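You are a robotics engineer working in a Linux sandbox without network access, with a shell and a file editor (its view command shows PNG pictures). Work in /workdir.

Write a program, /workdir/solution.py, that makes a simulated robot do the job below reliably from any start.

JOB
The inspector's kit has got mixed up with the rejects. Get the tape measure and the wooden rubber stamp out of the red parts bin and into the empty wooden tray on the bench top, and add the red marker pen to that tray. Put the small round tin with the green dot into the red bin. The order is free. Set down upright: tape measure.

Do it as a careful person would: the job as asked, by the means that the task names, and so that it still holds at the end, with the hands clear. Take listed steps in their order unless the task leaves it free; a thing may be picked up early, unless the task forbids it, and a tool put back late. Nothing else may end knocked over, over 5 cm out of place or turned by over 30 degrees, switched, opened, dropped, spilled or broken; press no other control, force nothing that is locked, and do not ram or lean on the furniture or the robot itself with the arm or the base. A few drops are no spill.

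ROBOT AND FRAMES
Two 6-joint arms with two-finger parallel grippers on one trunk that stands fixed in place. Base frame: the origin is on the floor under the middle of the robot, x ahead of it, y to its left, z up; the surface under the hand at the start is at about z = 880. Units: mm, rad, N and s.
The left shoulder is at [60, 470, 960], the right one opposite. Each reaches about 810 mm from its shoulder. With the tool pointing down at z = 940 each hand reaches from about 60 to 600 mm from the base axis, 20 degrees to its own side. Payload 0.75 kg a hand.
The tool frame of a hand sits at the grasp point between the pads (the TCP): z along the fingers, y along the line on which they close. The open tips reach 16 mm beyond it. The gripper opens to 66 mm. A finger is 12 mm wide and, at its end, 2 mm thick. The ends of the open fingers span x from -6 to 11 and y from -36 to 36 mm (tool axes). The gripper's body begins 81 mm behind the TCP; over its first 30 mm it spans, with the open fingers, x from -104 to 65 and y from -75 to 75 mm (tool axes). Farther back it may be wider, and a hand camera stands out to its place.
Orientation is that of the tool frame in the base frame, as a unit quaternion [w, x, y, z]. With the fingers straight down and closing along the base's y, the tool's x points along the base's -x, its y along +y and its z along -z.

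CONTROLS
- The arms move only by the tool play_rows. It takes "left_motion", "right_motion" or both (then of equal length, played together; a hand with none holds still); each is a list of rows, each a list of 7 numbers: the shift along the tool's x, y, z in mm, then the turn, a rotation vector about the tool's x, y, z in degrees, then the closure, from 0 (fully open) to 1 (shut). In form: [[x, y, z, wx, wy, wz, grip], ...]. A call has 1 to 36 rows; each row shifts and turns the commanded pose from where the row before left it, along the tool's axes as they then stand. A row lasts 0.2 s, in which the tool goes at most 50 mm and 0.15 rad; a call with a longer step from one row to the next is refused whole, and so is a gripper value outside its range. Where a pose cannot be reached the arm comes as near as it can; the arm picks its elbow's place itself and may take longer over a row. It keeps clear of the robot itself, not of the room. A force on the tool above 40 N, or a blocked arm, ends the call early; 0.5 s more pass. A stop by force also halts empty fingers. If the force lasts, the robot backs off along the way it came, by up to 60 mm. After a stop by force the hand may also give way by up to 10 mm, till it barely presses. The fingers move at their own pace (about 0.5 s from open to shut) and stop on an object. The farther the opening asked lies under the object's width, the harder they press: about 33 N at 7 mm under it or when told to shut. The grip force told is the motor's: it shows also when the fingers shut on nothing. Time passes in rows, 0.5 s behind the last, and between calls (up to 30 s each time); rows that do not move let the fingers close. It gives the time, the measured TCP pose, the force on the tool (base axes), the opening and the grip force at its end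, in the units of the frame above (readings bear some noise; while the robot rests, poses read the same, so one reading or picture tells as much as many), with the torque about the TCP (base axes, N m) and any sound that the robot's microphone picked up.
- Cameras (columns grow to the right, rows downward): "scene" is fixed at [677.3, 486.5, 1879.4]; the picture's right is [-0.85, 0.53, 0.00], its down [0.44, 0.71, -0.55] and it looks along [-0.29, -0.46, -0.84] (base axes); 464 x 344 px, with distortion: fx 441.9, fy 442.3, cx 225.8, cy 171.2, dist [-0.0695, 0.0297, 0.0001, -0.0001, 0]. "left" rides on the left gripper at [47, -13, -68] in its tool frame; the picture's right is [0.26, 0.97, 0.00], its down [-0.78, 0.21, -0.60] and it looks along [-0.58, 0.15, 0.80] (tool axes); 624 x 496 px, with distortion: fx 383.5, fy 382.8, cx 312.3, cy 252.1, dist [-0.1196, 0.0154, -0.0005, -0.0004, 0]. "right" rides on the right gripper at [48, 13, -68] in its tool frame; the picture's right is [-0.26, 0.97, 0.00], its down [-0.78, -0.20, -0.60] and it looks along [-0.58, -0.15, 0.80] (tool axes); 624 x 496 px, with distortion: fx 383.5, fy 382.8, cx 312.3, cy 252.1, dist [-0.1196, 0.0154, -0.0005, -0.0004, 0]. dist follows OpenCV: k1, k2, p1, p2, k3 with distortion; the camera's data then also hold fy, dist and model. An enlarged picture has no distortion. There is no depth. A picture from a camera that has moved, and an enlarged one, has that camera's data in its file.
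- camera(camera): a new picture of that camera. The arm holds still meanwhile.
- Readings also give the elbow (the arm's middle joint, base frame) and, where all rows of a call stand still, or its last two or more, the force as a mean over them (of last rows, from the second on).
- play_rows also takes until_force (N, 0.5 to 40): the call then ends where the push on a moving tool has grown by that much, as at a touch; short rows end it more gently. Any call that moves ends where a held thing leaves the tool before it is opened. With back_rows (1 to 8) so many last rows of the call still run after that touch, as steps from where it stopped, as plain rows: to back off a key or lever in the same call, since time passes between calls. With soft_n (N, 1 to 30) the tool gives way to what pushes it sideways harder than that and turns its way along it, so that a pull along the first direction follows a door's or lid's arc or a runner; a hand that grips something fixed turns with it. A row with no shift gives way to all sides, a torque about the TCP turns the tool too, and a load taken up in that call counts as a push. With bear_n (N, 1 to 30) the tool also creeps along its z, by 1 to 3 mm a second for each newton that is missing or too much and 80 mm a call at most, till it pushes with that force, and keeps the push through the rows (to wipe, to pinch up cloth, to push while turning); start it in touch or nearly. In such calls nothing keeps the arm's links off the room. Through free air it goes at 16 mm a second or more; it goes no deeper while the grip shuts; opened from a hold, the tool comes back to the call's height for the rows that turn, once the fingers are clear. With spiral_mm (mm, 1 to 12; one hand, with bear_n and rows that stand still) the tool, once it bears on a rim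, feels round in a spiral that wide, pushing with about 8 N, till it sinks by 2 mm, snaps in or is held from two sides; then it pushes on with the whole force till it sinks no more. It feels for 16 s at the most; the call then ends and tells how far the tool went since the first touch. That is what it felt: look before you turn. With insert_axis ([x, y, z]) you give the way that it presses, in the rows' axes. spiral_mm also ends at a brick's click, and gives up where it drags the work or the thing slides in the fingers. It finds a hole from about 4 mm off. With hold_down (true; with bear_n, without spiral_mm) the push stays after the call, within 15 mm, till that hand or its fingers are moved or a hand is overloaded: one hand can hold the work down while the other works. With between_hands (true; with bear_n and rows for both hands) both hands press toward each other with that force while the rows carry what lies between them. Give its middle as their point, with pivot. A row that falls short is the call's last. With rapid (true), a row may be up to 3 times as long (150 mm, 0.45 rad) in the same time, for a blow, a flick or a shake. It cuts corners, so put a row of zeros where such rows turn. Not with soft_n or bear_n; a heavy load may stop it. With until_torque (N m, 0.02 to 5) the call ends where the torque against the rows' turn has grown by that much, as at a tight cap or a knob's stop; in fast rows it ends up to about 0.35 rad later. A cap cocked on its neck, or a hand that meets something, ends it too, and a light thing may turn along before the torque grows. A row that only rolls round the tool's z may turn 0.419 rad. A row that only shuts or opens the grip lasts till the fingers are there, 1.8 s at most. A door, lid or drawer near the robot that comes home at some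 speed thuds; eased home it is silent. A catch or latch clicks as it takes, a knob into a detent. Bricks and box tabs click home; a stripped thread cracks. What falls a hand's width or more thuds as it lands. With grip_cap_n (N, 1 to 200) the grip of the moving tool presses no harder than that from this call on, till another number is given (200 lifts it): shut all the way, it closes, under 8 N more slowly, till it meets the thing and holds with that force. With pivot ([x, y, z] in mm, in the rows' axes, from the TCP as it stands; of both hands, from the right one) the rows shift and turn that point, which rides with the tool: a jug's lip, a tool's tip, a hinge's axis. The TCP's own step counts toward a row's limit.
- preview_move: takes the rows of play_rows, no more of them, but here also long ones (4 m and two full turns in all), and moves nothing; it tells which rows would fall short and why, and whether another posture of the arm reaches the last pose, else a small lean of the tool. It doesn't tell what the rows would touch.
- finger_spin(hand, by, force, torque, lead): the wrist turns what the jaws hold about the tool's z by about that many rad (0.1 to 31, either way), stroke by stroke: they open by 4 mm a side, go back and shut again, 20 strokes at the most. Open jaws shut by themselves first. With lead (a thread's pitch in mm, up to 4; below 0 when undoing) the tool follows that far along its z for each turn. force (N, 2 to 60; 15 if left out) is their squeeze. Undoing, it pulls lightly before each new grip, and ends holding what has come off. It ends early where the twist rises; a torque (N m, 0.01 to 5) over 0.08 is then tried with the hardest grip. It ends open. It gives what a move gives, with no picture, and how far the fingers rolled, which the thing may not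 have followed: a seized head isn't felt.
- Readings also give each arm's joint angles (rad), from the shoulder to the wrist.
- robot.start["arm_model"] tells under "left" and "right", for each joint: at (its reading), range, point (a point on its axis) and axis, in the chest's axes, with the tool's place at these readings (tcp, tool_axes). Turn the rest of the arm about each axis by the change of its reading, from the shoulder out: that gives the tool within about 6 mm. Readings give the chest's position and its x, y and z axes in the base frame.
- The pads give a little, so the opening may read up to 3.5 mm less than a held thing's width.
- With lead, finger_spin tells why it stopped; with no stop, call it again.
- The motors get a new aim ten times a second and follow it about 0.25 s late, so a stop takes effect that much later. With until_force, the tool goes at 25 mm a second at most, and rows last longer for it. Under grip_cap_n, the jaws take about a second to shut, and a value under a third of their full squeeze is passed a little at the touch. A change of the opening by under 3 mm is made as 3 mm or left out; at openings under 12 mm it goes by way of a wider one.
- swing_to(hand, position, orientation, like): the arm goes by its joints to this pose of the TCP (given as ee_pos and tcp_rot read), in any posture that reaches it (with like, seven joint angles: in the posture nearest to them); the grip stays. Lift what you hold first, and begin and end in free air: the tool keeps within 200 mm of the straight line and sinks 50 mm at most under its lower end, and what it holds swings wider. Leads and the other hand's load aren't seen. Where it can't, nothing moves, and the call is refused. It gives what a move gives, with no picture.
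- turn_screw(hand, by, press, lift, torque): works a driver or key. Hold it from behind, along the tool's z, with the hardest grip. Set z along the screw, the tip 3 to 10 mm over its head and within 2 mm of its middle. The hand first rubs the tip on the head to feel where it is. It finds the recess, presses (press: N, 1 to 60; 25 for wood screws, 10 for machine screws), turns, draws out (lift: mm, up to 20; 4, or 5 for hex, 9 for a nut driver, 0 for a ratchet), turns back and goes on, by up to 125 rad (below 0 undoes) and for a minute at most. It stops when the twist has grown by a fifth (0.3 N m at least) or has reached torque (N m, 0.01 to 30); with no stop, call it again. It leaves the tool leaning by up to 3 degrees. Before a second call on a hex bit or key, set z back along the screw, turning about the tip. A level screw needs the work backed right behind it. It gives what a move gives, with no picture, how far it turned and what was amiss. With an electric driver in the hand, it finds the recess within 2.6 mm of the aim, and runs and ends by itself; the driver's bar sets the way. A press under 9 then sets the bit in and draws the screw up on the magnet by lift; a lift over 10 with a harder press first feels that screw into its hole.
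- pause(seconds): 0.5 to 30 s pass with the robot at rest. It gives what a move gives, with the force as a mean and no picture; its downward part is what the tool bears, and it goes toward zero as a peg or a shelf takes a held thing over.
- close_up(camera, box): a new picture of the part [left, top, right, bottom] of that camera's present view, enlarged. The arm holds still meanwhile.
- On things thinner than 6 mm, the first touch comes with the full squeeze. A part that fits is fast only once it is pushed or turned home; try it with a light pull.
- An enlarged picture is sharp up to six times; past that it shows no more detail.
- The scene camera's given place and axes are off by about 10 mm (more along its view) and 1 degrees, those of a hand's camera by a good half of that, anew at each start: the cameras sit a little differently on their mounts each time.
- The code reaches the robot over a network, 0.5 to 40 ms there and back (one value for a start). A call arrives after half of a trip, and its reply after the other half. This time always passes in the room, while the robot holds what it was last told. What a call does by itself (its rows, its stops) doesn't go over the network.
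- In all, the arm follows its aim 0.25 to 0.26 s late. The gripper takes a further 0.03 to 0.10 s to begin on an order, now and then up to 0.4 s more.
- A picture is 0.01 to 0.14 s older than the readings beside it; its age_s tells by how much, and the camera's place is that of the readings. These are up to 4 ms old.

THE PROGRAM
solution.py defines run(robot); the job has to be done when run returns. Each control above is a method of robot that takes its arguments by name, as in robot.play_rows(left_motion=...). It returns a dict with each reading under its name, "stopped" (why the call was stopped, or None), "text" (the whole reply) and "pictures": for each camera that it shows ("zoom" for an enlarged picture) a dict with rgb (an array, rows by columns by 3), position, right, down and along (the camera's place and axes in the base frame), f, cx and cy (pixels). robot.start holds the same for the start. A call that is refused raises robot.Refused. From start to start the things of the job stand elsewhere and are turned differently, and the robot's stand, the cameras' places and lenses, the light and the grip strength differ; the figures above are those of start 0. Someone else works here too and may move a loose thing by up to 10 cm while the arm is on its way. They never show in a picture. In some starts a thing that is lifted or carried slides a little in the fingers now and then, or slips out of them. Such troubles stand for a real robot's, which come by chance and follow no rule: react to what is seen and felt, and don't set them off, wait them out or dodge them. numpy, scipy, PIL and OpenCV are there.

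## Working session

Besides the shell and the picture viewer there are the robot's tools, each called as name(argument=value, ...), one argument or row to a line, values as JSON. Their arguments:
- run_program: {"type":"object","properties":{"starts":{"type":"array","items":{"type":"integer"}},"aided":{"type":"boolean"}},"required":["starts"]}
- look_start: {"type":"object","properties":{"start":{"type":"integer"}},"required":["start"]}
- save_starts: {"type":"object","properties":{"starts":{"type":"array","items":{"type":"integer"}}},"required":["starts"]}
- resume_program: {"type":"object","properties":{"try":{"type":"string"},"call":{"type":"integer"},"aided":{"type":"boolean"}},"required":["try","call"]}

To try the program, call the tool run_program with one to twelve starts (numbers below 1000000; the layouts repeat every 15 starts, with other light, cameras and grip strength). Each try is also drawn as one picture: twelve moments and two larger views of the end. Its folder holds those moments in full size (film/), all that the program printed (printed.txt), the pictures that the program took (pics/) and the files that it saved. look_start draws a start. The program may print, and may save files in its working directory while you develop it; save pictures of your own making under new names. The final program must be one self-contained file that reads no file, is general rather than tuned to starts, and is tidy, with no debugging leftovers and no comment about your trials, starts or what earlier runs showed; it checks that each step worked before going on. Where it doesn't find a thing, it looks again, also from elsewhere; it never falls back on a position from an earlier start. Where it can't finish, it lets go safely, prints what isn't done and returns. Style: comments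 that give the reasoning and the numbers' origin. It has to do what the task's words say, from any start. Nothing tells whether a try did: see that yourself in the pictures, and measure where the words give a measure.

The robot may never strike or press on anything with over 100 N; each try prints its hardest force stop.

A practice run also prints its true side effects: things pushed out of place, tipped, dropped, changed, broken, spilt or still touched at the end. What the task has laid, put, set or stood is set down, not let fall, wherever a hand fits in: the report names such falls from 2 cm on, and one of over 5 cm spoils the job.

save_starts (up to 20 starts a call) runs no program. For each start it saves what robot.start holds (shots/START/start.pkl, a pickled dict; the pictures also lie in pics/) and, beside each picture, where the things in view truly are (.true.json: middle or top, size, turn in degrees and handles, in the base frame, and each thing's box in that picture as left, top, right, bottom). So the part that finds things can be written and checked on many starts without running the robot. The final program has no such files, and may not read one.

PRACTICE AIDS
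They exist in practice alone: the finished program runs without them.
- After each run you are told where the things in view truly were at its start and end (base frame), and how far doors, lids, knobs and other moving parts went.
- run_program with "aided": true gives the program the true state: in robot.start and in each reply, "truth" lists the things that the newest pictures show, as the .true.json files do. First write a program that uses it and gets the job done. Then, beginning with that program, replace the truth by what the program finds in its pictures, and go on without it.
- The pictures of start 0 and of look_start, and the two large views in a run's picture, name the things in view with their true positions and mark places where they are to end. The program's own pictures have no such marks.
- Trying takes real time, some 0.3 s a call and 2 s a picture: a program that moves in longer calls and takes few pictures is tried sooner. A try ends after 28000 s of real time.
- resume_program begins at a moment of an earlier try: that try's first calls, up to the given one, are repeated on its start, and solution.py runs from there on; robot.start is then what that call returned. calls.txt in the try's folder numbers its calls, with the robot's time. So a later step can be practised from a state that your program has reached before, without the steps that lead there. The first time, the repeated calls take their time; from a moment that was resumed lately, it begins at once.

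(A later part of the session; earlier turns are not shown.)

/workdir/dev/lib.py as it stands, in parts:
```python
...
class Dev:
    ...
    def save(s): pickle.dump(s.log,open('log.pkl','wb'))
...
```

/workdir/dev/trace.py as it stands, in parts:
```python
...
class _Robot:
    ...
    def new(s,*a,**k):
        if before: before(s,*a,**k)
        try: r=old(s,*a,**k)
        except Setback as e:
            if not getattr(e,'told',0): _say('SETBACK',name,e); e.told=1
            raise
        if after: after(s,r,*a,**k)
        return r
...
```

run_program(
  starts=[320,321,322,323,324,325,326,327,328,329],
)

```text
start 320: the program ran to its end; ended at 306 s after 162 calls; force stops 0; side effects: none; picture: runs/049_start320/film.png
truly, at the start (base frame, mm): tape measure middle [430.0, 120.0, 917.0], turned -90.0 degrees; wooden tray top [418.0, -54.0, 884.0], turned 95.0 degrees; rubber stamp middle [515.0, 120.0, 923.0], turned -90.0 degrees; marker pen middle [497.0, -292.0, 889.0], turned -57.0 degrees; green-dot desiccant tin middle [374.0, 389.0, 887.0], turned -42.0 degrees; reject bin middle [470.0, 120.0, 942.0], turned -90.0 degrees; empty wooden tray middle [418.0, -54.0, 893.0], turned 95.0 degrees; brass cartridge middle [642.0, -510.0, 893.0], turned 3.0 degrees; right bench drawer middle [449.0, -400.0, 752.0], slid to 0.0 (shut 0.0, open 360.0)
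truly, at the end (base frame, mm): tape measure middle [348.0, -25.0, 922.0], turned -173.0 degrees; wooden tray top [418.0, -54.0, 884.0], turned 95.0 degrees; rubber stamp middle [433.0, -22.0, 928.0], turned 173.0 degrees; marker pen middle [428.0, -78.0, 898.0], turned 5.0 degrees; green-dot desiccant tin middle [478.0, 136.0, 891.0], turned -13.0 degrees; reject bin top [470.0, 120.0, 884.0], turned -90.0 degrees; bench scale tare button middle [611.0, 420.0, 944.0], slid to -0.0 (shut 0.0, open 2.0); brass cartridge middle [642.0, -510.0, 893.0], turned 3.0 degrees; reject bin middle [470.0, 120.0, 942.0], turned -90.0 degrees; right bench drawer middle [449.0, -400.0, 752.0], slid to 0.0 (shut 0.0, open 360.0); left bench drawer middle [449.0, 500.0, 752.0], slid to 0.0 (shut 0.0, open 360.0); brass cartridge middle [664.0, -510.0, 893.0], turned 3.0 degrees; brass cartridge middle [642.0, -250.0, 897.0], turned 3.0 degrees; brass cartridge middle [685.0, -510.0, 893.0], turned 3.0 degrees
truly, parts that move: right bench drawer slides from 0 (shut) to 360 (open) mm: 0 at the start, 0 to 0 on the way, 0 at the end; bench scale tare button slides from 0 (shut) to 2 (open) mm: -0 at the start, -0 to -0 on the way, -0 at the end; left bench drawer slides from 0 (shut) to 360 (open) mm: 0 at the start, 0 to 0 on the way, 0 at the end
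the tin slipped out of the fingers

start 321: the program ran to its end; ended at 343 s after 177 calls; force stops 2, the hardest at 40 N; side effects: none; picture: runs/049_start321/film.png
truly, at the start (base frame, mm): tape measure middle [380.0, 70.0, 917.0], turned -90.0 degrees; wooden tray top [357.0, -126.0, 884.0], turned 77.0 degrees; rubber stamp middle [465.0, 70.0, 923.0], turned -90.0 degrees; marker pen middle [413.0, -321.0, 889.0], turned 81.0 degrees; green-dot desiccant tin middle [378.0, 352.0, 887.0], turned -130.0 degrees; brass cartridge middle [592.0, -560.0, 893.0], turned 3.0 degrees; brass cartridge middle [614.0, -560.0, 893.0], turned 3.0 degrees; left bench drawer middle [399.0, 450.0, 752.0], slid to 0.0 (shut 0.0, open 360.0); right bench drawer middle [399.0, -450.0, 752.0], slid to 0.0 (shut 0.0, open 360.0); brass cartridge middle [592.0, -300.0, 897.0], turned 3.0 degrees; metal frame middle [700.0, -300.0, 1045.0], turned -90.0 degrees; lot card middle [600.0, 640.0, 881.0], turned -90.0 degrees; brass cartridge middle [635.0, -560.0, 893.0], turned 3.0 degrees; empty wooden tray middle [357.0, -126.0, 893.0], turned 77.0 degrees; brass cartridge middle [614.0, -300.0, 897.0], turned 3.0 degrees
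truly, at the end (base frame, mm): tape measure middle [372.0, -113.0, 922.0], turned -13.0 degrees; wooden tray top [357.0, -126.0, 884.0], turned 77.0 degrees; rubber stamp middle [299.0, -73.0, 928.0], turned 171.0 degrees; marker pen middle [350.0, -145.0, 898.0], turned 167.0 degrees; green-dot desiccant tin middle [429.0, 42.0, 891.0], turned 110.0 degrees; reject bin top [425.0, 68.0, 884.0], turned -90.0 degrees; bench scale tare button middle [561.0, 370.0, 944.0], slid to -0.0 (shut 0.0, open 2.0); brass cartridge middle [592.0, -300.0, 897.0], turned 3.0 degrees; brass cartridge middle [592.0, -560.0, 893.0], turned 3.0 degrees; left bench drawer middle [399.0, 450.0, 752.0], slid to 0.0 (shut 0.0, open 360.0); brass cartridge middle [614.0, -560.0, 893.0], turned 3.0 degrees; right bench drawer middle [399.0, -450.0, 752.0], slid to 0.0 (shut 0.0, open 360.0); metal frame middle [700.0, -300.0, 1045.0], turned -90.0 degrees; brass cartridge middle [614.0, -300.0, 897.0], turned 3.0 degrees; empty wooden tray middle [357.0, -126.0, 893.0], turned 77.0 degrees; brass cartridge middle [635.0, -300.0, 897.0], turned 3.0 degrees
truly, parts that move: left bench drawer slides from 0 (shut) to 360 (open) mm: 0 at the start, 0 to 0 on the way, 0 at the end; right bench drawer slides from 0 (shut) to 360 (open) mm: 0 at the start, 0 to 0 on the way, 0 at the end; bench scale tare button slides from 0 (shut) to 2 (open) mm: -0 at the start, -0 to -0 on the way, -0 at the end

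start 322: the program ran to its end; ended at 382 s after 186 calls; force stops 0; side effects: none; picture: runs/049_start322/film.png
truly, at the start (base frame, mm): tape measure middle [380.0, 170.0, 917.0], turned -90.0 degrees; wooden tray top [420.0, -30.0, 884.0], turned -90.0 degrees; rubber stamp middle [465.0, 170.0, 923.0], turned -90.0 degrees; marker pen middle [364.0, -209.0, 889.0], turned -143.0 degrees; green-dot desiccant tin middle [350.0, 334.0, 887.0], turned 89.0 degrees; reject bin top [420.0, 170.0, 884.0], turned -90.0 degrees; reject bin middle [420.0, 170.0, 942.0], turned -90.0 degrees; empty wooden tray middle [420.0, -30.0, 893.0], turned -90.0 degrees; brass cartridge middle [592.0, -460.0, 893.0], turned 3.0 degrees; brass cartridge middle [614.0, -460.0, 893.0], turned 3.0 degrees; brass cartridge middle [635.0, -460.0, 893.0], turned 3.0 degrees; right bench drawer middle [399.0, -350.0, 752.0], slid to 0.0 (shut 0.0, open 360.0); brass cartridge middle [657.0, -460.0, 893.0], turned 3.0 degrees; brass cartridge middle [614.0, -660.0, 893.0], turned 3.0 degrees; brass cartridge middle [592.0, -660.0, 893.0], turned 3.0 degrees
truly, at the end (base frame, mm): tape measure middle [352.0, -2.0, 922.0], turned -180.0 degrees; wooden tray top [421.0, -29.0, 884.0], turned -90.0 degrees; rubber stamp middle [438.0, 11.0, 928.0], turned -179.0 degrees; marker pen middle [416.0, -47.0, 898.0], turned -1.0 degrees; green-dot desiccant tin middle [427.0, 144.0, 891.0], turned 106.0 degrees; reject bin top [422.0, 170.0, 884.0], turned -90.0 degrees; bench scale tare button middle [561.0, 470.0, 944.0], slid to -0.0 (shut 0.0, open 2.0); reject bin middle [422.0, 170.0, 942.0], turned -90.0 degrees; brass cartridge middle [592.0, -460.0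, 893.0], turned 3.0 degrees; brass cartridge middle [614.0, -460.0, 893.0], turned 3.0 degrees; brass cartridge middle [635.0, -460.0, 893.0], turned 3.0 degrees; right bench drawer middle [399.0, -350.0, 752.0], slid to 0.0 (shut 0.0, open 360.0); left bench drawer middle [399.0, 550.0, 752.0], slid to 0.0 (shut 0.0, open 360.0); brass cartridge middle [657.0, -460.0, 893.0], turned 3.0 degrees; brass cartridge middle [614.0, -660.0, 893.0], turned 3.0 degrees; brass cartridge middle [592.0, -660.0, 893.0], turned 3.0 degrees
truly, parts that move: right bench drawer slides from 0 (shut) to 360 (open) mm: 0 at the start, 0 to 0 on the way, 0 at the end; bench scale tare button slides from 0 (shut) to 2 (open) mm: -0 at the start, -0 to -0 on the way, -0 at the end; left bench drawer slides from 0 (shut) to 360 (open) mm: 0 at the start, 0 to 0 on the way, 0 at the end
the marker pen is not between the fingers
the marker pen is not where it was
the marker pen slipped out of the fingers
the rubber stamp lies otherwise than planned for
the tin slipped out of the fingers

start 323: the program ran to its end; ended at 344 s after 164 calls; force stops 0; side effects: none; picture: runs/049_start323/film.png
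truly, at the start (base frame, mm): tape measure middle [380.0, 120.0, 917.0], turned -90.0 degrees; wooden tray top [420.0, -80.0, 884.0], turned -90.0 degrees; rubber stamp middle [465.0, 120.0, 923.0], turned -90.0 degrees; marker pen middle [473.0, -350.0, 889.0], turned -158.0 degrees; green-dot desiccant tin middle [472.0, 265.0, 887.0], turned -83.0 degrees; reject bin top [420.0, 120.0, 884.0], turned -90.0 degrees; bench scale tare button middle [561.0, 420.0, 944.0], slid to -0.0 (shut 0.0, open 2.0); brass cartridge middle [592.0, -510.0, 893.0], turned 3.0 degrees; brass cartridge middle [614.0, -510.0, 893.0], turned 3.0 degrees; left bench drawer middle [399.0, 500.0, 752.0], slid to 0.0 (shut 0.0, open 360.0); right bench drawer middle [399.0, -400.0, 752.0], slid to 0.0 (shut 0.0, open 360.0); brass cartridge middle [635.0, -510.0, 893.0], turned 3.0 degrees; brass cartridge middle [592.0, -250.0, 897.0], turned 3.0 degrees; reject bin middle [420.0, 120.0, 942.0], turned -90.0 degrees; brass cartridge middle [657.0, -510.0, 893.0], turned 3.0 degrees
truly, at the end (base frame, mm): tape measure middle [426.0, -55.0, 922.0], turned 0.0 degrees; wooden tray top [420.0, -80.0, 884.0], turned -90.0 degrees; rubber stamp middle [341.0, -38.0, 928.0], turned -177.0 degrees; marker pen middle [440.0, -103.0, 898.0], turned -178.0 degrees; green-dot desiccant tin middle [399.0, 151.0, 891.0], turned 81.0 degrees; reject bin top [416.0, 118.0, 884.0], turned -90.0 degrees; bench scale tare button middle [561.0, 420.0, 944.0], slid to -0.0 (shut 0.0, open 2.0); brass cartridge middle [592.0, -510.0, 893.0], turned 3.0 degrees; reject bin middle [416.0, 118.0, 942.0], turned -90.0 degrees; brass cartridge middle [614.0, -510.0, 893.0], turned 3.0 degrees; right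 bench drawer middle [399.0, -400.0, 752.0], slid to 0.0 (shut 0.0, open 360.0); left bench drawer middle [399.0, 500.0, 752.0], slid to 0.0 (shut 0.0, open 360.0); brass cartridge middle [592.0, -250.0, 897.0], turned 3.0 degrees; brass cartridge middle [635.0, -510.0, 893.0], turned 3.0 degrees; brass cartridge middle [657.0, -510.0, 893.0], turned 3.0 degrees; metal frame middle [700.0, -250.0, 1045.0], turned -90.0 degrees
truly, parts that move: bench scale tare button slides from 0 (shut) to 2 (open) mm: -0 at the start, -0 to -0 on the way, -0 at the end; left bench drawer slides from 0 (shut) to 360 (open) mm: 0 at the start, 0 to 0 on the way, 0 at the end; right bench drawer slides from 0 (shut) to 360 (open) mm: 0 at the start, 0 to 0 on the way, 0 at the end
the marker pen is not where it was

start 324: the program ran to its end; ended at 381 s after 198 calls; force stops 11, the hardest at 40 N; side effects: none; picture: runs/049_start324/film.png
truly, at the start (base frame, mm): tape measure middle [380.0, 120.0, 917.0], turned -90.0 degrees; wooden tray top [420.0, -80.0, 884.0], turned -90.0 degrees; rubber stamp middle [465.0, 120.0, 923.0], turned -90.0 degrees; marker pen middle [355.0, -263.0, 889.0], turned -64.0 degrees; green-dot desiccant tin middle [315.0, 301.0, 887.0], turned -176.0 degrees; reject bin top [420.0, 120.0, 884.0], turned -90.0 degrees; bench scale tare button middle [561.0, 420.0, 944.0], slid to -0.0 (shut 0.0, open 2.0); brass cartridge middle [592.0, -510.0, 893.0], turned 3.0 degrees; brass cartridge middle [614.0, -510.0, 893.0], turned 3.0 degrees; left bench drawer middle [399.0, 500.0, 752.0], slid to 0.0 (shut 0.0, open 360.0); right bench drawer middle [399.0, -400.0, 752.0], slid to 0.0 (shut 0.0, open 360.0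); brass cartridge middle [635.0, -510.0, 893.0], turned 3.0 degrees; brass cartridge middle [592.0, -250.0, 897.0], turned 3.0 degrees; reject bin middle [420.0, 120.0, 942.0], turned -90.0 degrees; brass cartridge middle [657.0, -510.0, 893.0], turned 3.0 degrees
truly, at the end (base frame, mm): tape measure middle [443.0, -58.0, 922.0], turned -15.0 degrees; wooden tray top [421.0, -81.0, 884.0], turned -90.0 degrees; rubber stamp middle [353.0, -43.0, 928.0], turned -178.0 degrees; marker pen middle [428.0, -104.0, 898.0], turned 0.0 degrees; green-dot desiccant tin middle [411.0, 107.0, 891.0], turned -162.0 degrees; reject bin top [415.0, 123.0, 884.0], turned -90.0 degrees; bench scale tare button middle [561.0, 420.0, 944.0], slid to -0.0 (shut 0.0, open 2.0); brass cartridge middle [592.0, -510.0, 893.0], turned 3.0 degrees; brass cartridge middle [614.0, -510.0, 893.0], turned 3.0 degrees; reject bin middle [415.0, 123.0, 942.0], turned -90.0 degrees; right bench drawer middle [399.0, -400.0, 752.0], slid to 0.0 (shut 0.0, open 360.0); left bench drawer middle [399.0, 500.0, 752.0], slid to 0.0 (shut 0.0, open 360.0); brass cartridge middle [635.0, -510.0, 893.0], turned 3.0 degrees; brass cartridge middle [592.0, -250.0, 897.0], turned 3.0 degrees; brass cartridge middle [657.0, -510.0, 893.0], turned 3.0 degrees; metal frame middle [700.0, -250.0, 1045.0], turned -90.0 degrees
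truly, parts that move: bench scale tare button slides from 0 (shut) to 2 (open) mm: -0 at the start, -0 to -0 on the way, -0 at the end; left bench drawer slides from 0 (shut) to 360 (open) mm: 0 at the start, 0 to 0 on the way, 0 at the end; right bench drawer slides from 0 (shut) to 360 (open) mm: 0 at the start, 0 to 0 on the way, 0 at the end
the tin slipped out of the fingers

start 325: the program ran to its end; ended at 394 s after 201 calls; force stops 0; side effects: none; picture: runs/049_start325/film.png
truly, at the start (base frame, mm): tape measure middle [380.0, 70.0, 917.0], turned -90.0 degrees; wooden tray top [420.0, -130.0, 884.0], turned -90.0 degrees; rubber stamp middle [465.0, 70.0, 923.0], turned -90.0 degrees; marker pen middle [363.0, -269.0, 889.0], turned -179.0 degrees; green-dot desiccant tin middle [369.0, 200.0, 887.0], turned -164.0 degrees; reject bin middle [420.0, 70.0, 942.0], turned -90.0 degrees; empty wooden tray middle [420.0, -130.0, 893.0], turned -90.0 degrees
truly, at the end (base frame, mm): tape measure middle [406.0, -115.0, 922.0], turned -17.0 degrees; wooden tray top [421.0, -130.0, 884.0], turned -90.0 degrees; rubber stamp middle [330.0, -105.0, 928.0], turned -91.0 degrees; marker pen middle [417.0, -152.0, 898.0], turned -180.0 degrees; green-dot desiccant tin middle [410.0, 39.0, 891.0], turned -164.0 degrees; reject bin top [414.0, 68.0, 884.0], turned -90.0 degrees; bench scale tare button middle [562.0, 370.0, 944.0], slid to -0.0 (shut 0.0, open 2.0); brass cartridge middle [592.0, -560.0, 893.0], turned 3.0 degrees; brass cartridge middle [592.0, -300.0, 897.0], turned 3.0 degrees; left bench drawer middle [399.0, 450.0, 752.0], slid to 0.0 (shut 0.0, open 360.0); brass cartridge middle [613.0, -560.0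, 893.0], turned 3.0 degrees; right bench drawer middle [399.0, -450.0, 752.0], slid to 0.0 (shut 0.0, open 360.0); metal frame middle [700.0, -300.0, 1045.0], turned -90.0 degrees; brass cartridge middle [614.0, -300.0, 897.0], turned 3.0 degrees; brass cartridge middle [635.0, -560.0, 893.0], turned 3.0 degrees; brass cartridge middle [635.0, -300.0, 897.0], turned 3.0 degrees
truly, parts that move: right bench drawer slides from 0 (shut) to 360 (open) mm: 0 at the start, 0 to 0 on the way, 0 at the end; bench scale tare button slides from 0 (shut) to 2 (open) mm: -0 at the start, -0 to -0 on the way, -0 at the end; left bench drawer slides from 0 (shut) to 360 (open) mm: 0 at the start, 0 to 0 on the way, 0 at the end

start 326: the program ran to its end; ended at 492 s after 250 calls; force stops 2, the hardest at 40 N; side effects: none; picture: runs/049_start326/film.png
truly, at the start (base frame, mm): tape measure middle [380.0, 70.0, 917.0], turned -90.0 degrees; wooden tray top [351.0, -192.0, 884.0], turned 146.0 degrees; rubber stamp middle [465.0, 70.0, 923.0], turned -90.0 degrees; marker pen middle [457.0, -427.0, 889.0], turned 97.0 degrees; green-dot desiccant tin middle [446.0, 283.0, 887.0], turned -27.0 degrees; reject bin top [420.0, 70.0, 884.0], turned -90.0 degrees; empty wooden tray middle [351.0, -192.0, 893.0], turned 146.0 degrees; bench scale tare button middle [562.0, 370.0, 944.0], slid to -0.0 (shut 0.0, open 2.0); reject bin middle [420.0, 70.0, 942.0], turned -90.0 degrees; left bench drawer middle [399.0, 450.0, 752.0], slid to 0.0 (shut 0.0, open 360.0)
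truly, at the end (base frame, mm): tape measure middle [368.0, -122.0, 922.0], turned -124.0 degrees; wooden tray top [351.0, -193.0, 884.0], turned 146.0 degrees; rubber stamp middle [306.0, -196.0, 928.0], turned -124.0 degrees; marker pen middle [374.0, -197.0, 898.0], turned -124.0 degrees; green-dot desiccant tin middle [412.0, 46.0, 891.0], turned -164.0 degrees; reject bin top [417.0, 70.0, 884.0], turned -90.0 degrees; bench scale tare button middle [562.0, 370.0, 944.0], slid to -0.0 (shut 0.0, open 2.0); empty wooden tray middle [351.0, -193.0, 893.0], turned 146.0 degrees; brass cartridge middle [592.0, -300.0, 897.0], turned 3.0 degrees; brass cartridge middle [592.0, -560.0, 893.0], turned 3.0 degrees; brass cartridge middle [613.0, -560.0, 893.0], turned 3.0 degrees; right bench drawer middle [399.0, -450.0, 752.0], slid to 0.0 (shut 0.0, open 360.0); metal frame middle [700.0, -300.0, 1045.0], turned -90.0 degrees; left bench drawer middle [399.0, 450.0, 752.0], slid to 0.0 (shut 0.0, open 360.0); brass cartridge middle [614.0, -300.0, 897.0], turned 3.0 degrees; brass cartridge middle [635.0, -560.0, 893.0], turned 3.0 degrees
truly, parts that move: bench scale tare button slides from 0 (shut) to 2 (open) mm: -0 at the start, -0 to -0 on the way, -0 at the end; left bench drawer slides from 0 (shut) to 360 (open) mm: 0 at the start, 0 to 0 on the way, 0 at the end; right bench drawer slides from 0 (shut) to 360 (open) mm: 0 at the start, 0 to 0 on the way, 0 at the end; can lid turns from 0 (shut) to 103 (open) degrees: 103 at the start, 103 to 103 on the way, 103 at the end
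the fingers missed the marker pen
the tin slipped out of the fingers

start 327: the program ran to its end; ended at 316 s after 174 calls; force stops 0; side effects: none; picture: runs/049_start327/film.png
truly, at the start (base frame, mm): tape measure middle [380.0, 70.0, 917.0], turned -90.0 degrees; wooden tray top [405.0, -110.0, 884.0], turned 92.0 degrees; rubber stamp middle [465.0, 70.0, 923.0], turned -90.0 degrees; marker pen middle [299.0, -297.0, 889.0], turned -109.0 degrees; green-dot desiccant tin middle [438.0, 367.0, 887.0], turned 128.0 degrees; reject bin top [420.0, 70.0, 884.0], turned -90.0 degrees; reject bin middle [420.0, 70.0, 942.0], turned -90.0 degrees; brass cartridge middle [592.0, -560.0, 893.0], turned 3.0 degrees; empty wooden tray middle [405.0, -110.0, 893.0], turned 92.0 degrees; brass cartridge middle [614.0, -560.0, 893.0], turned 3.0 degrees; right bench drawer middle [399.0, -450.0, 752.0], slid to 0.0 (shut 0.0, open 360.0); brass cartridge middle [592.0, -300.0, 897.0], turned 3.0 degrees; metal frame middle [700.0, -300.0, 1045.0], turned -90.0 degrees; brass cartridge middle [635.0, -560.0, 893.0], turned 3.0 degrees; brass cartridge middle [657.0, -560.0, 893.0], turned 3.0 degrees; brass cartridge middle [614.0, -300.0, 897.0], turned 3.0 degrees
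truly, at the end (base frame, mm): tape measure middle [326.0, -92.0, 922.0], turned -56.0 degrees; wooden tray top [405.0, -111.0, 884.0], turned 92.0 degrees; rubber stamp middle [410.0, -86.0, 928.0], turned 167.0 degrees; marker pen middle [427.0, -132.0, 898.0], turned -178.0 degrees; green-dot desiccant tin middle [414.0, 43.0, 891.0], turned 82.0 degrees; reject bin top [420.0, 70.0, 884.0], turned -90.0 degrees; bench scale tare button middle [561.0, 370.0, 944.0], slid to -0.0 (shut 0.0, open 2.0); brass cartridge middle [592.0, -300.0, 897.0], turned 3.0 degrees; brass cartridge middle [592.0, -560.0, 893.0], turned 3.0 degrees; left bench drawer middle [399.0, 450.0, 752.0], slid to 0.0 (shut 0.0, open 360.0); brass cartridge middle [614.0, -560.0, 893.0], turned 3.0 degrees; right bench drawer middle [399.0, -450.0, 752.0], slid to 0.0 (shut 0.0, open 360.0); metal frame middle [700.0, -300.0, 1045.0], turned -90.0 degrees; brass cartridge middle [614.0, -300.0, 897.0], turned 3.0 degrees; brass cartridge middle [635.0, -560.0, 893.0], turned 3.0 degrees; brass cartridge middle [657.0, -560.0, 893.0], turned 3.0 degrees
truly, parts that move: right bench drawer slides from 0 (shut) to 360 (open) mm: 0 at the start, 0 to 0 on the way, 0 at the end; bench scale tare button slides from 0 (shut) to 2 (open) mm: -0 at the start, -0 to -0 on the way, -0 at the end; left bench drawer slides from 0 (shut) to 360 (open) mm: 0 at the start, 0 to 0 on the way, 0 at the end

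start 328: the program ran to its end; ended at 313 s after 158 calls; force stops 0; side effects: none; picture: runs/049_start328/film.png
truly, at the start (base frame, mm): tape measure middle [380.0, 120.0, 917.0], turned -90.0 degrees; wooden tray top [389.0, -76.0, 884.0], turned 84.0 degrees; rubber stamp middle [465.0, 120.0, 923.0], turned -90.0 degrees; marker pen middle [416.0, -222.0, 889.0], turned -26.0 degrees; green-dot desiccant tin middle [471.0, 260.0, 887.0], turned -11.0 degrees; reject bin top [420.0, 120.0, 884.0], turned -90.0 degrees; reject bin middle [420.0, 120.0, 942.0], turned -90.0 degrees; empty wooden tray middle [389.0, -76.0, 893.0], turned 84.0 degrees; brass cartridge middle [592.0, -510.0, 893.0], turned 3.0 degrees; brass cartridge middle [614.0, -510.0, 893.0], turned 3.0 degrees; brass cartridge middle [635.0, -510.0, 893.0], turned 3.0 degrees; brass cartridge middle [592.0, -250.0, 897.0], turned 3.0 degrees; brass cartridge middle [657.0, -510.0, 893.0], turned 3.0 degrees
truly, at the end (base frame, mm): tape measure middle [328.0, -46.0, 922.0], turned 159.0 degrees; wooden tray top [389.0, -76.0, 884.0], turned 84.0 degrees; rubber stamp middle [411.0, -57.0, 928.0], turned -151.0 degrees; marker pen middle [381.0, -98.0, 898.0], turned -6.0 degrees; green-dot desiccant tin middle [399.0, 148.0, 891.0], turned 95.0 degrees; reject bin top [420.0, 120.0, 884.0], turned -90.0 degrees; bench scale tare button middle [561.0, 420.0, 944.0], slid to -0.0 (shut 0.0, open 2.0); brass cartridge middle [592.0, -510.0, 893.0], turned 3.0 degrees; reject bin middle [420.0, 120.0, 942.0], turned -90.0 degrees; brass cartridge middle [614.0, -510.0, 893.0], turned 3.0 degrees; left bench drawer middle [399.0, 500.0, 752.0], slid to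 0.0 (shut 0.0, open 360.0); right bench drawer middle [399.0, -400.0, 752.0], slid to 0.0 (shut 0.0, open 360.0); brass cartridge middle [592.0, -250.0, 897.0], turned 3.0 degrees; brass cartridge middle [635.0, -510.0, 893.0], turned 3.0 degrees; brass cartridge middle [657.0, -510.0, 893.0], turned 3.0 degrees; metal frame middle [700.0, -250.0, 1045.0], turned -90.0 degrees
truly, parts that move: left bench drawer slides from 0 (shut) to 360 (open) mm: 0 at the start, 0 to 0 on the way, 0 at the end; bench scale tare button slides from 0 (shut) to 2 (open) mm: -0 at the start, -0 to -0 on the way, -0 at the end; right bench drawer slides from 0 (shut) to 360 (open) mm: 0 at the start, 0 to 0 on the way, 0 at the end; can lid turns from 0 (shut) to 103 (open) degrees: 103 at the start, 103 to 103 on the way, 103 at the end
the tin is not where it was

start 329: the program ran to its end; ended at 1399 s after 560 calls; force stops 0; side effects: spent tin on the floor; picture: runs/049_start329/film.png
truly, at the start (base frame, mm): tape measure middle [380.0, 70.0, 917.0], turned -90.0 degrees; wooden tray top [377.0, -188.0, 884.0], turned -68.0 degrees; rubber stamp middle [465.0, 70.0, 923.0], turned -90.0 degrees; marker pen middle [314.0, -380.0, 889.0], turned 32.0 degrees; green-dot desiccant tin middle [343.0, 364.0, 887.0], turned -27.0 degrees; reject bin top [420.0, 70.0, 884.0], turned -90.0 degrees; empty wooden tray middle [377.0, -188.0, 893.0], turned -68.0 degrees; bench scale tare button middle [561.0, 370.0, 944.0], slid to -0.0 (shut 0.0, open 2.0); reject bin middle [420.0, 70.0, 942.0], turned -90.0 degrees; metal frame middle [700.0, -300.0, 1045.0], turned -90.0 degrees; brass cartridge middle [592.0, -300.0, 897.0], turned 3.0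 degrees; brass cartridge middle [614.0, -300.0, 897.0], turned 3.0 degrees; left bench drawer middle [399.0, 450.0, 752.0], slid to 0.0 (shut 0.0, open 360.0)
truly, at the end (base frame, mm): tape measure middle [373.0, -163.0, 922.0], turned -158.0 degrees; wooden tray top [377.0, -188.0, 884.0], turned -68.0 degrees; rubber stamp middle [297.0, -205.0, 928.0], turned -98.0 degrees; marker pen middle [396.0, -206.0, 898.0], turned 22.0 degrees; reject bin top [420.0, 70.0, 884.0], turned -90.0 degrees; bench scale tare button middle [561.0, 370.0, 944.0], slid to -0.0 (shut 0.0, open 2.0); empty wooden tray middle [377.0, -188.0, 893.0], turned -68.0 degrees; brass cartridge middle [592.0, -560.0, 893.0], turned 3.0 degrees; brass cartridge middle [592.0, -300.0, 897.0], turned 3.0 degrees; brass cartridge middle [614.0, -560.0, 893.0], turned 3.0 degrees; right bench drawer middle [399.0, -450.0, 752.0], slid to 0.0 (shut 0.0, open 360.0); left bench drawer middle [399.0, 450.0, 752.0], slid to -0.0 (shut 0.0, open 360.0); metal frame middle [700.0, -300.0, 1045.0], turned -90.0 degrees; brass cartridge middle [614.0, -300.0, 897.0], turned 3.0 degrees; brass cartridge middle [635.0, -560.0, 893.0], turned 3.0 degrees; brass cartridge middle [635.0, -300.0, 897.0], turned 3.0 degrees
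truly, parts that move: bench scale tare button slides from 0 (shut) to 2 (open) mm: -0 at the start, -0 to -0 on the way, -0 at the end; left bench drawer slides from 0 (shut) to 360 (open) mm: 0 at the start, 0 to 0 on the way, -0 at the end; right bench drawer slides from 0 (shut) to 360 (open) mm: 0 at the start, 0 to 0 on the way, 0 at the end
the tin slipped out of the fingers
the tin slipped out of the fingers
Not done: the tin was not seen in its place in the bin.
```

View /workdir/runs/049_start329/film.png

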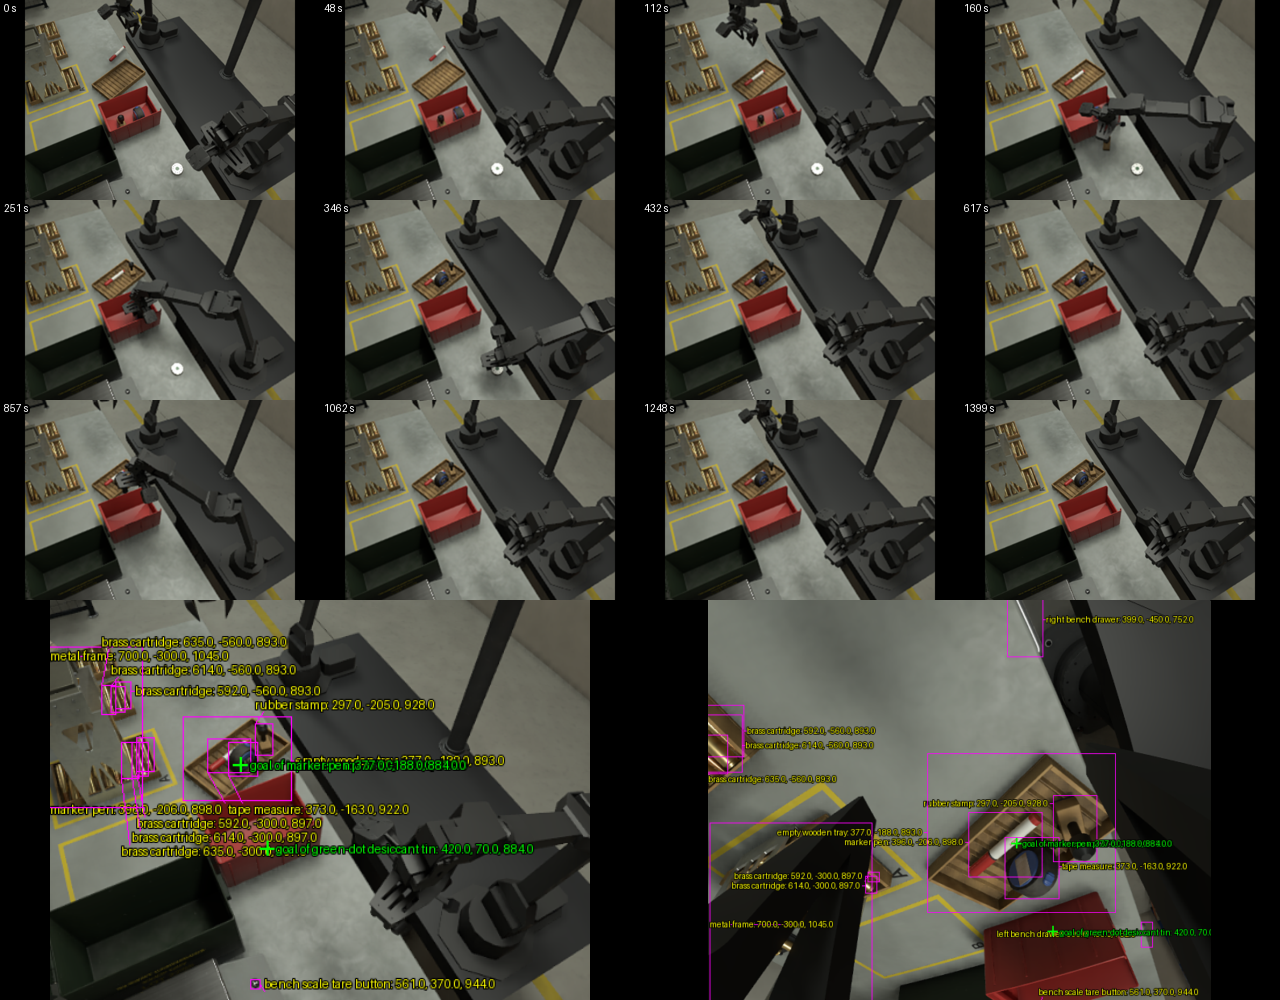

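```bash
cd /workdir && ls runs/049_start329 && ls runs/049_start329/pics | wc -l && head -c 1500 runs/049_start329/calls.txt && echo && ls dev
```

```text
calls.txt
film
film.png
pics
printed.txt
solution.py
224
1 4.4 s play_rows
2 5.7 s play_rows
3 8.5 s play_rows
4 9.8 s play_rows
5 9.8 s camera
6 13.2 s play_rows
7 13.2 s camera
8 25.8 s play_rows
9 26.7 s play_rows
10 26.8 s camera
11 33.3 s play_rows
12 38.1 s play_rows
13 42.5 s play_rows
14 43.5 s play_rows
15 43.5 s camera
16 47.7 s play_rows
17 51.1 s play_rows
18 51.1 s camera
19 53.1 s play_rows
20 55.2 s play_rows
21 56.7 s play_rows
22 56.7 s camera
23 58.2 s play_rows
24 59.8 s play_rows
25 61.3 s play_rows
26 63.6 s play_rows
27 64.8 s play_rows
28 64.8 s camera
29 67.2 s play_rows
30 68.1 s play_rows
31 69.0 s play_rows
32 70.0 s play_rows
33 70.9 s play_rows
34 71.8 s play_rows
35 72.8 s play_rows
36 74.3 s play_rows
37 76.9 s play_rows
38 78.8 s play_rows
39 78.8 s camera
40 112.0 s play_rows
41 115.7 s play_rows
42 120.4 s play_rows
43 123.3 s play_rows
44 123.3 s camera
45 125.4 s play_rows
46 127.5 s play_rows
47 128.4 s play_rows
48 129.4 s play_rows
49 130.9 s play_rows
50 131.8 s play_rows
51 131.8 s camera
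52 133.7 s play_rows
53 135.2 s play_rows
54 138.0 s play_rows
55 140.3 s play_rows
56 142.9 s play_rows
57 142.9 s camera
58 145.4 s play_rows
59 146.3 s play_rows
60 147.2 s play_rows
61 148.2 s play_rows
62 149.1 s play_rows
63 150.0 s play_rows
64 150.9 s play_rows
65 151.9 s play_rows
66 152.8 s play_rows
67 153.7 s play_rows
68 154.7 s play_rows
69 155.8 s play_rows
70 158.3 s play_rows
71 159.6 s play_rows
72 159.7 s camera
73 187.9 s play_rows
74 192.6 s play_rows
75 194.1 s play_rows
76 194.2 s cam
__pycache__
a1.py
a10.py
a11.py
a2.py
a3.py
a4.py
a5.py
a6.py
a7.py
a8.py
a9.py
armrows.pkl
cat.py
common.py
ds.py
e1.py
e10.py
e11.py
e12.py
e13.py
e14.py
e2.py
e2p.py
e2r.py
e3.py
e4.py
e5.py
e6.py
e7.py
e8.py
e9.py
exp1.py
exp2.py
fit_bin.py
fit_finger.py
fit_kin.py
fit_kin2.py
lib.py
mv_034_start227.pkl
mv_037_start244.pkl
mv_040_start300.pkl
mv_041_start300.pkl
mv_042_start244.pkl
mv_044_start300.pkl
mv_045_start230.pkl
mv_045_start242.pkl
mv_045_start246.pkl
mv_045_start247.pkl
obs.pkl
oldmount.py
ov.py
ov2.py
poses.pkl
rel.py
res10.pkl
res_find.pkl
res_moved.pkl
res_old.pkl
res_track_find.pkl
res_track_neg.pkl
res_track_neg_find.pkl
resume.py
sl.py
sub.py
t1.py
t10.py
t11.py
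t12.py
t13.py
t14.py
t15.py
t16.py
t17.py
t18.py
t19.py
t2.py
t20.py
t21.py
t3.py
t30.py
t31.py
t32.py
t4.py
t40.py
t41.py
t42.py
t5.py
t50.py
t51.py
t52.py
t53.py
t6.py
t60.py
t61.py
t62.py
t63.py
t7.py
t70.py
t71.py
t72.py
t73.py
t8.py
t9.py
tr.sh
trace.py
vis.py
worlds.pkl
```

```bash
cd /workdir && awk '$2>325 && $2<440' runs/049_start329/calls.txt | tr '\n' ';'; echo; ls runs/049_start329/pics | grep png | head -60 | tr '\n' ' '; sed -n 1385,1520p solution.py
```

```text
163 326.4 s play_rows;164 329.0 s play_rows;165 330.9 s play_rows;166 331.0 s camera;167 335.6 s play_rows;168 339.6 s play_rows;169 341.4 s play_rows;170 344.8 s play_rows;171 344.8 s camera;172 346.3 s play_rows;173 348.5 s play_rows;174 350.0 s play_rows;175 350.0 s camera;176 352.2 s play_rows;177 353.7 s play_rows;178 356.8 s play_rows;179 357.9 s play_rows;180 360.5 s play_rows;181 361.8 s play_rows;182 363.1 s play_rows;183 367.6 s play_rows;184 367.6 s camera;185 376.1 s play_rows;186 379.5 s play_rows;187 379.5 s camera;188 381.9 s play_rows;189 384.0 s play_rows;190 385.6 s play_rows;191 385.6 s camera;192 388.9 s play_rows;193 390.5 s play_rows;194 393.7 s play_rows;195 394.8 s play_rows;196 397.3 s play_rows;197 398.5 s play_rows;198 399.8 s play_rows;199 405.1 s play_rows;200 405.1 s camera;201 406.4 s play_rows;202 409.5 s play_rows;203 409.6 s camera;204 412.5 s play_rows;205 412.5 s camera;206 418.9 s play_rows;207 420.0 s play_rows;208 420.0 s camera;209 422.8 s play_rows;210 427.5 s play_rows;211 432.0 s play_rows;212 432.9 s play_rows;213 432.9 s camera;214 435.8 s play_rows;
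000_left.png 000_right.png 000_scene.png 006_left.png 009_right.png 013_left.png 020_right.png 024_right.png 029_right.png 037_right.png 050_right.png 057_left.png 065_left.png 073_left.png 090_left.png 095_left.png 102_left.png 111_left.png 128_left.png 133_left.png 138_left.png 145_left.png 158_left.png 167_right.png 172_right.png 180_right.png 195_right.png 200_left.png 205_left.png 215_left.png 218_left.png 222_left.png 232_left.png 236_left.png 238_right.png 241_left.png 247_right.png 252_left.png 258_right.png 263_left.png 269_right.png 274_left.png 281_right.png 286_left.png 291_right.png 295_left.png 298_left.png 301_right.png 305_left.png 311_right.png 316_left.png 322_right.png 327_left.png 333_right.png 338_left.png 344_right.png 350_left.png 354_right.png 359_left.png 362_left.png class Arm:
    """Moves one hand to true poses, making up for its reading errors, sag and friction."""

    def __init__(self, robot, world, hand):
        self.robot, self.world, self.hand = robot, world, hand
        self.readings = robot.start
        self.aim = self.told  # the commanded pose, from which rows go on
        self.heading = np.zeros(6)  # the way in which each joint went last
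        self.offset = np.zeros(6)  # what the joints trail by, beyond the model
        self.offset -= self.lead(self.joints(self.told))
        self.opening = FULL_GAP
        self.carrying = None  # the move whose thing is between the fingers

    @property
    def told(self):
        return told_pose(self.readings, self.hand)

    @property
    def tool(self):
        return self.world.true_tool(self.hand, self.told)

    @property
    def gap(self):
        return self.readings[self.hand + "_finger_gap"]

    def joints(self, told):
        return inverse(self.hand, told)[0]

    def lead(self, q):
        """How far the command has to be ahead of these joint angles."""
        overhang = (about(1, q[1]) @ UPPER_ARM)[0] + FOREARM * np.sin(q[1] + q[2])
        return (self.offset + SAG_PER_MM * overhang
                + self.heading * (SLACK + SLACK_PER_MM * overhang))

    def play(self, steps):
        """Plays pose steps as rows, and tells why the robot stopped them, if it did."""
        grip = float(np.clip(1 - self.opening / FULL_GAP, 0, 1))
        rows = [[*step[:3, 3].tolist(), *np.degrees(rotvec(step[:3, :3])).tolist(), grip]
                for step in steps]
        for first in range(0, len(rows), 36):
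            self.readings = self.robot.play_rows(**{self.hand + "_motion": rows[first:first + 36]})
            if self.readings["stopped"]:
                self.aim = self.told
                return self.readings["stopped"]
        return None

    def steps_along(self, path):
        """The steps of the command that take the joints through true poses."""
        q, steps = self.joints(self.told), []
        for tool in path:
            q, before = self.joints(self.world.told_tool(self.hand, tool)), q
            self.heading = np.where(np.abs(q - before) > 0.001, np.sign(q - before), self.heading)
            aims = [self.joints(self.aim), q + self.lead(q)]
            end = forward(self.hand, aims[1])
            count = int(max(distance(self.aim, end) / 42, angle_between(self.aim, end) / 0.14)) + 1
            for joints in np.linspace(*aims, count + 1)[1:]:
                aim = forward(self.hand, joints)
                steps.append(inv(self.aim) @ aim)
                self.aim = aim
        return steps + [np.eye(4)]

    def follow(self, path, touching=False):
        """Goes through true poses. With the arm stretched, friction alone reads as up to 36 N
        and may trip the robot's stop at 40 N, so there a stopped move is taken up again."""
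        for _ in range(2 if touching else 6):
            stopped = self.play(self.steps_along(path))
            self.check_load()
            q, reach = inverse(self.hand, self.told)
            if not stopped or reach < 560:
                break
            path = path[np.linalg.norm(self.joints(np.array(path)) - self.joints(self.tool),
                                       axis=1).argmin():]
        if not touching:  # in touch, a lag tells nothing about the joints
            if stopped:
                raise Setback(stopped)
            self.offset += self.joints(self.aim) - q - self.lead(q)

    def check_load(self):
        move = self.carrying
        if move and self.gap < move.grip.width / 3:
            self.carrying = None
            self.world.lost[move.name] = self.world.resting(move.name, self.tool @ inv(move.grasp))
            raise Setback(f"the {LABELS[move.name]} slipped out of the fingers")

    def set_opening(self, opening):
        self.opening, tool = opening, self.tool
        if self.play([np.eye(4)] * 2):  # a stop halts the fingers and lets the arm sag
            self.follow([tool, tool], touching=True)

    def reach(self, path, within=None, tries=4, blocked=np.inf):
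        """Follows a path; with within, it corrects until the hand is that near the end. A hand
        that ends more than blocked too high stands on something, and is not pushed on."""
        self.follow(path)
        if self.tool[2, 3] - path[-1][2, 3] > blocked:
            raise Setback("the fingers came down on something")
        for _ in range(tries if within else 0):
            if distance(self.tool, path[-1]) < within and angle_between(self.tool, path[-1]) < 0.02:
                break
            self.follow(path[-1:])

    def move(self, goal, step, **limits):
        path = path_between(self.hand, self.tool, within_reach(self.hand, goal), step)
        self.reach(path, **limits)

    def lift(self, height):
        self.reach(shaft(self.hand, self.tool, height, 8)[1:])

    def withdraw(self):
        """Draws the fingers up clear of what they were at, and opens them fully."""
        self.lift(HOVER + 10)
        self.set_opening(FULL_GAP)

    def travel(self, goal, within=None):
        """Goes to the goal over whatever stands between."""
        move = self.carrying
        load = apply(inv(move.grasp), SHELLS[move.name]) if move else []
        up, across, down = Planner(self.world, move and move.name).way(
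            self.hand, self.tool, goal, hand_points(self.gap), load)
        if distance(up[0], up[-1]) > 5:
            self.reach(up[1:], 6, 2)
        if distance(down[0], down[-1]) > 5:
            self.reach(across, 6, 2)
            self.reach(down[1:], within)
        else:
            self.reach(across + down[-1:], within)

    def nudge(self, height):
        """Shifts the command straight up or down, whatever the hand has done so far."""
        aim, self.aim = self.aim, raised(self.aim, height)
        stopped = self.play([inv(aim) @ self.aim, np.eye(4)])
        self.check_load()
        return stopped

    def touch_down(self, goal, slide):
        """Lowers the load by feel, from RUN_IN above where it would touch if it had slid. The
        force reading is too rough for that, but the arm is soft (about 1.5 N a mm): the load
```

```bash
cd /workdir && python3 -c "
from PIL import Image
names=['200_left','205_left','215_left','218_left','222_left','232_left','236_left','238_right','241_left']
ims=[Image.open(f'runs/049_start329/pics/{n}.png').resize((468,372)) for n in names]
W=Image.new('RGB',(468*3,372*3))
for i,im in enumerate(ims): W.paste(im,((i%3)*468,(i//3)*372))
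W.save('viz/f329.png')
"; cat runs/049_start329/pics/205_left.json | head -c 900; cat dev/resume.py; cat dev/trace.py | head -80
```

```text
{"position": [348.1, 426.6, 957.7], "right": [0.999, -0.0162, -0.0423], "down": [0.0215, -0.6519, 0.758], "along": [-0.0398, -0.7581, -0.6509], "f": 383.5, "cx": 312.3, "cy": 252.1, "fy": 382.8, "dist": [-0.1196, 0.0154, -0.0005, -0.0004, 0], "model": "radial", "age_s": 0.045}
# ---- DEV: begin from a resumed moment
_w2=Job.__init__
def _j2(s,r):
    st=dict(r.play_rows(left_motion=[[0]*7]*3, right_motion=[[0]*7]*3))
    st['pictures']={h:r.camera(camera=h)['pictures'][h] for h in HANDS}; r.start=st
    _w2(s,r); s.world.lost['tape']=flat_pose(310,-60,880,0); s.world.unsettled['tape']=[]
Job.__init__=_j2


# ======================================================================= DEV ONLY
import pickle as _pk, time as _time, traceback as _tb, os as _os
_TN={'tape':'tape','stamp':'stamp','pen':'marker','tin':'desiccant','bin':'reject bin','tray':'empty wooden'}
_log=open('trace.txt','w'); _calls=[]; _state={'n':0,'truth':{},'pic':0}
np.set_printoptions(suppress=True,linewidth=220,precision=1)
def _say(*a): print(f"[{_state['n']}]",*a,file=_log,flush=True)
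def _desc(t): return f"{t[:3,3].round(1)} yaw{(np.degrees(np.arctan2(t[1,1],t[0,1]))+90)%360-180:.0f} lean{-np.degrees(np.arcsin(t[2,0])):.0f} side{np.degrees(np.arcsin(t[2,1])):.0f}"
def _inhand(t,r):
    for h,a in _state.get('arms',{}).items():
        if a.carrying and _TN[a.carrying.name] in t['name'] and h+'_ee_pos' in r:
            T=a.world.true_tool(h,told_pose(r,h))@inv(a.carrying.grasp); m=middle_of(a.carrying.name,T)
            return ['| held-model',(np.array(t['centre'])-m).round(),f"tilt {np.degrees(np.arccos(min(T[2,2],1))):.0f} gap {r[h+'_finger_gap']}"]
    return []
_wrapped_job=Job.__init__
def _jinit(s,r): _wrapped_job(s,r); _state['arms']=s.arms
Job.__init__=_jinit
class _Robot:
    def __init__(s,r): s.r=r; s.start=r.start; s.Refused=r.Refused; _calls.append(('start',None,r.start))
    def __getattr__(s,k):
        def f(**kw):
            _state['n']+=1; r=getattr(s.r,k)(**kw); _calls.append((k,kw,r))
            if r.get('stopped'): _say('STOPPED',r['stopped'][:110])
            for l in r['text'].split('\n'):
                if not any(l.startswith(p) for p in('time','left_','right_','chest','left joints','right joints','stops so far','stopped in')) and l.strip() and k!='camera': _say('TEXT',l[:200])
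            if r.get('truth'):
                for t in r['truth']:
                    for n,key in _TN.items():
                        if key in t['name'] and 'centre' in t:
                            v=(t['centre'],t['yaw'],t['tilt'],t['foot_top_z'][0])
                            if _state['truth'].get(n)!=v: _say('   TRUTH',n,*v,*_inhand(t,r))
                            _state['truth'][n]=v
            return r
        return f
def _wrap(cls,name,before=None,after=None):
    old=getattr(cls,name)
    def new(s,*a,**k):
        if before: before(s,*a,**k)
        try: r=old(s,*a,**k)
        except Setback as e:
            if not getattr(e,'told',0): _say('SETBACK',name,e); e.told=1
            raise
        if after: after(s,r,*a,**k)
        return r
    setattr(cls,name,new)
def _flush():
    if 'view' not in _state: return
    v,w,n=_state.pop('view'); im=((255*np.clip(v.rgb[:,:,::-1]/255.,0,1)**0.7).astype(np.uint8)*v.valid[...,None]).copy()
    for name,f in _state.get('poses',{}).items():
        for u in v.project(v.outline(bodies_of(name,f),4)[0]): cv2.circle(im,tuple(np.round(u).astype(int).tolist()),1,(0,255,0),-1)
    cv2.putText(im,f'{n} {v.hand}',(8,26),0,0.9,(0,255,255),2); _os.makedirs('ov',exist_ok=True); cv2.imwrite(f'ov/{n:04d}.jpg',im)
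def _looked(s,v):
    _flush(); w=s.world; _state['view']=(v,w,_state['n']); _state['poses']=dict(w.poses); fit=getattr(w,'fit',np.zeros(1))
    _say('look',s.hand,_desc(s.tool),f'gap {s.gap} n={len(fit)} med={np.median(abs(fit)) if len(fit) else 0:.2f}',*[f"{n} {w.poses[n][:2,3].round(1)} {np.degrees(yaw_of(w.poses[n])):.0f}" if n in w.poses else 'NO '+n for n in LANDMARKS])
    pk=[(_state['n'],s.hand,s.gap,_pk.dumps({**{k:x for k,x in vars(w).items() if k not in('best','first_pictures')},'unsettled':{k:[] for k in w.unsettled},'told':s.told,'carrying':s.carrying and (s.carrying.cost,s.carrying.name,s.carrying.hand,s.carrying.grasp,s.carrying.spot),'truth':dict(_state['truth'])}))]; _calls.append(('world',pk,None))
def _sighted(s,r,v,name,*a,**k):
    f=s.poses.get(name); _state['poses']=dict(s.poses)
    if r: _say('   sight',name,middle_of(name,f).round(1),f'{np.degrees(yaw_of(f)):.0f} tilt {np.degrees(np.arccos(min(f[2,2],1))):.0f}',_state.pop('q',''),_state.pop('found',''))
    elif f is None: _say('   missing',name)
    _state.pop('q',''); _state.pop('found','')
_wrap(Arm,'look',after=_looked); _wrap(World,'sight',after=_sighted)
_wrap(World,'refine',after=lambda s,r,*a:_state.setdefault('q',f'q{r.quality:.2f} s{r.share:.2f}'))
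_wrap(World,'find',after=lambda s,r,*a:_state.update(found=f'FOUND q{r.quality:.2f}' if r.frame is not None else ''))
_wrap(World,'has_moved',after=lambda s,r,v,n:r and _say('MOVED',n))
_wrap(World,'enter_landmark',after=lambda s,r,v,nm,*a:(_say('landmarks',*[f"{n} {s.poses[n][:2,3].round(1)} {np.degrees(yaw_of(s.poses[n])):.0f}" for n in LANDMARKS if n in s.poses]),_state.pop('q',''),_state.pop('found','')))
_wrap(Arm,'reach',lambda s,*a,**k:_state.update(m=_state['n']),lambda s,r,p,*a,**k:_say('move',s.hand,_desc(p[-1]),'err',(s.tool[:3,3]-p[-1][:3,3]).round(1),f"{np.degrees(angle_between(s.tool,p[-1])):.1f}deg calls {_state['n']-_state['m']} gap {s.gap} F",np.round(s.readings[s.hand+'_contact_force'])))
_wrap(Arm,'set_opening',after=lambda s,r,o:_say('opening',s.hand,o,'->',s.gap,s.readings[s.hand+'_finger_force']))
_wrap(Job,'pick'); _wrap(Job,'drag',lambda s,m:_say('=== DRAG')); _wrap(Job,'home_in',lambda s,m:_say('=== PICK',m.name,m.hand,f'cost {m.cost:.0f} z{apply(m.grasp,PAD[None])[0,2]:.0f} spot',m.spot[:3,3])); _wrap(Job,'put',lambda s,h:_say('=== PUT',h))
_wrap(Arm,'touch_down',after=lambda s,r,g,*a:(_say('touch',s.hand,'err',(s.tool[:3,3]-g[:3,3]).round(1),f"{np.degrees(angle_between(s.tool,g)):.1f}deg"),))
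_wrap(Job,'free_hands'); _wrap(Job,'next_move'); _wrap(Job,'wind_up',lambda s:_say('=== END')); _wrap(Job,'look_from')
_run=run
def run(robot):
    t=_time.time()
    try: _run(_Robot(robot))
    except Exception: _say(_tb.format_exc()); print(_tb.format_exc()[-600:])
    finally:
        _flush(); _say('end',round(_time.time()-t),'s'); _pk.dump(_calls,open('calls.pkl','wb'))
```

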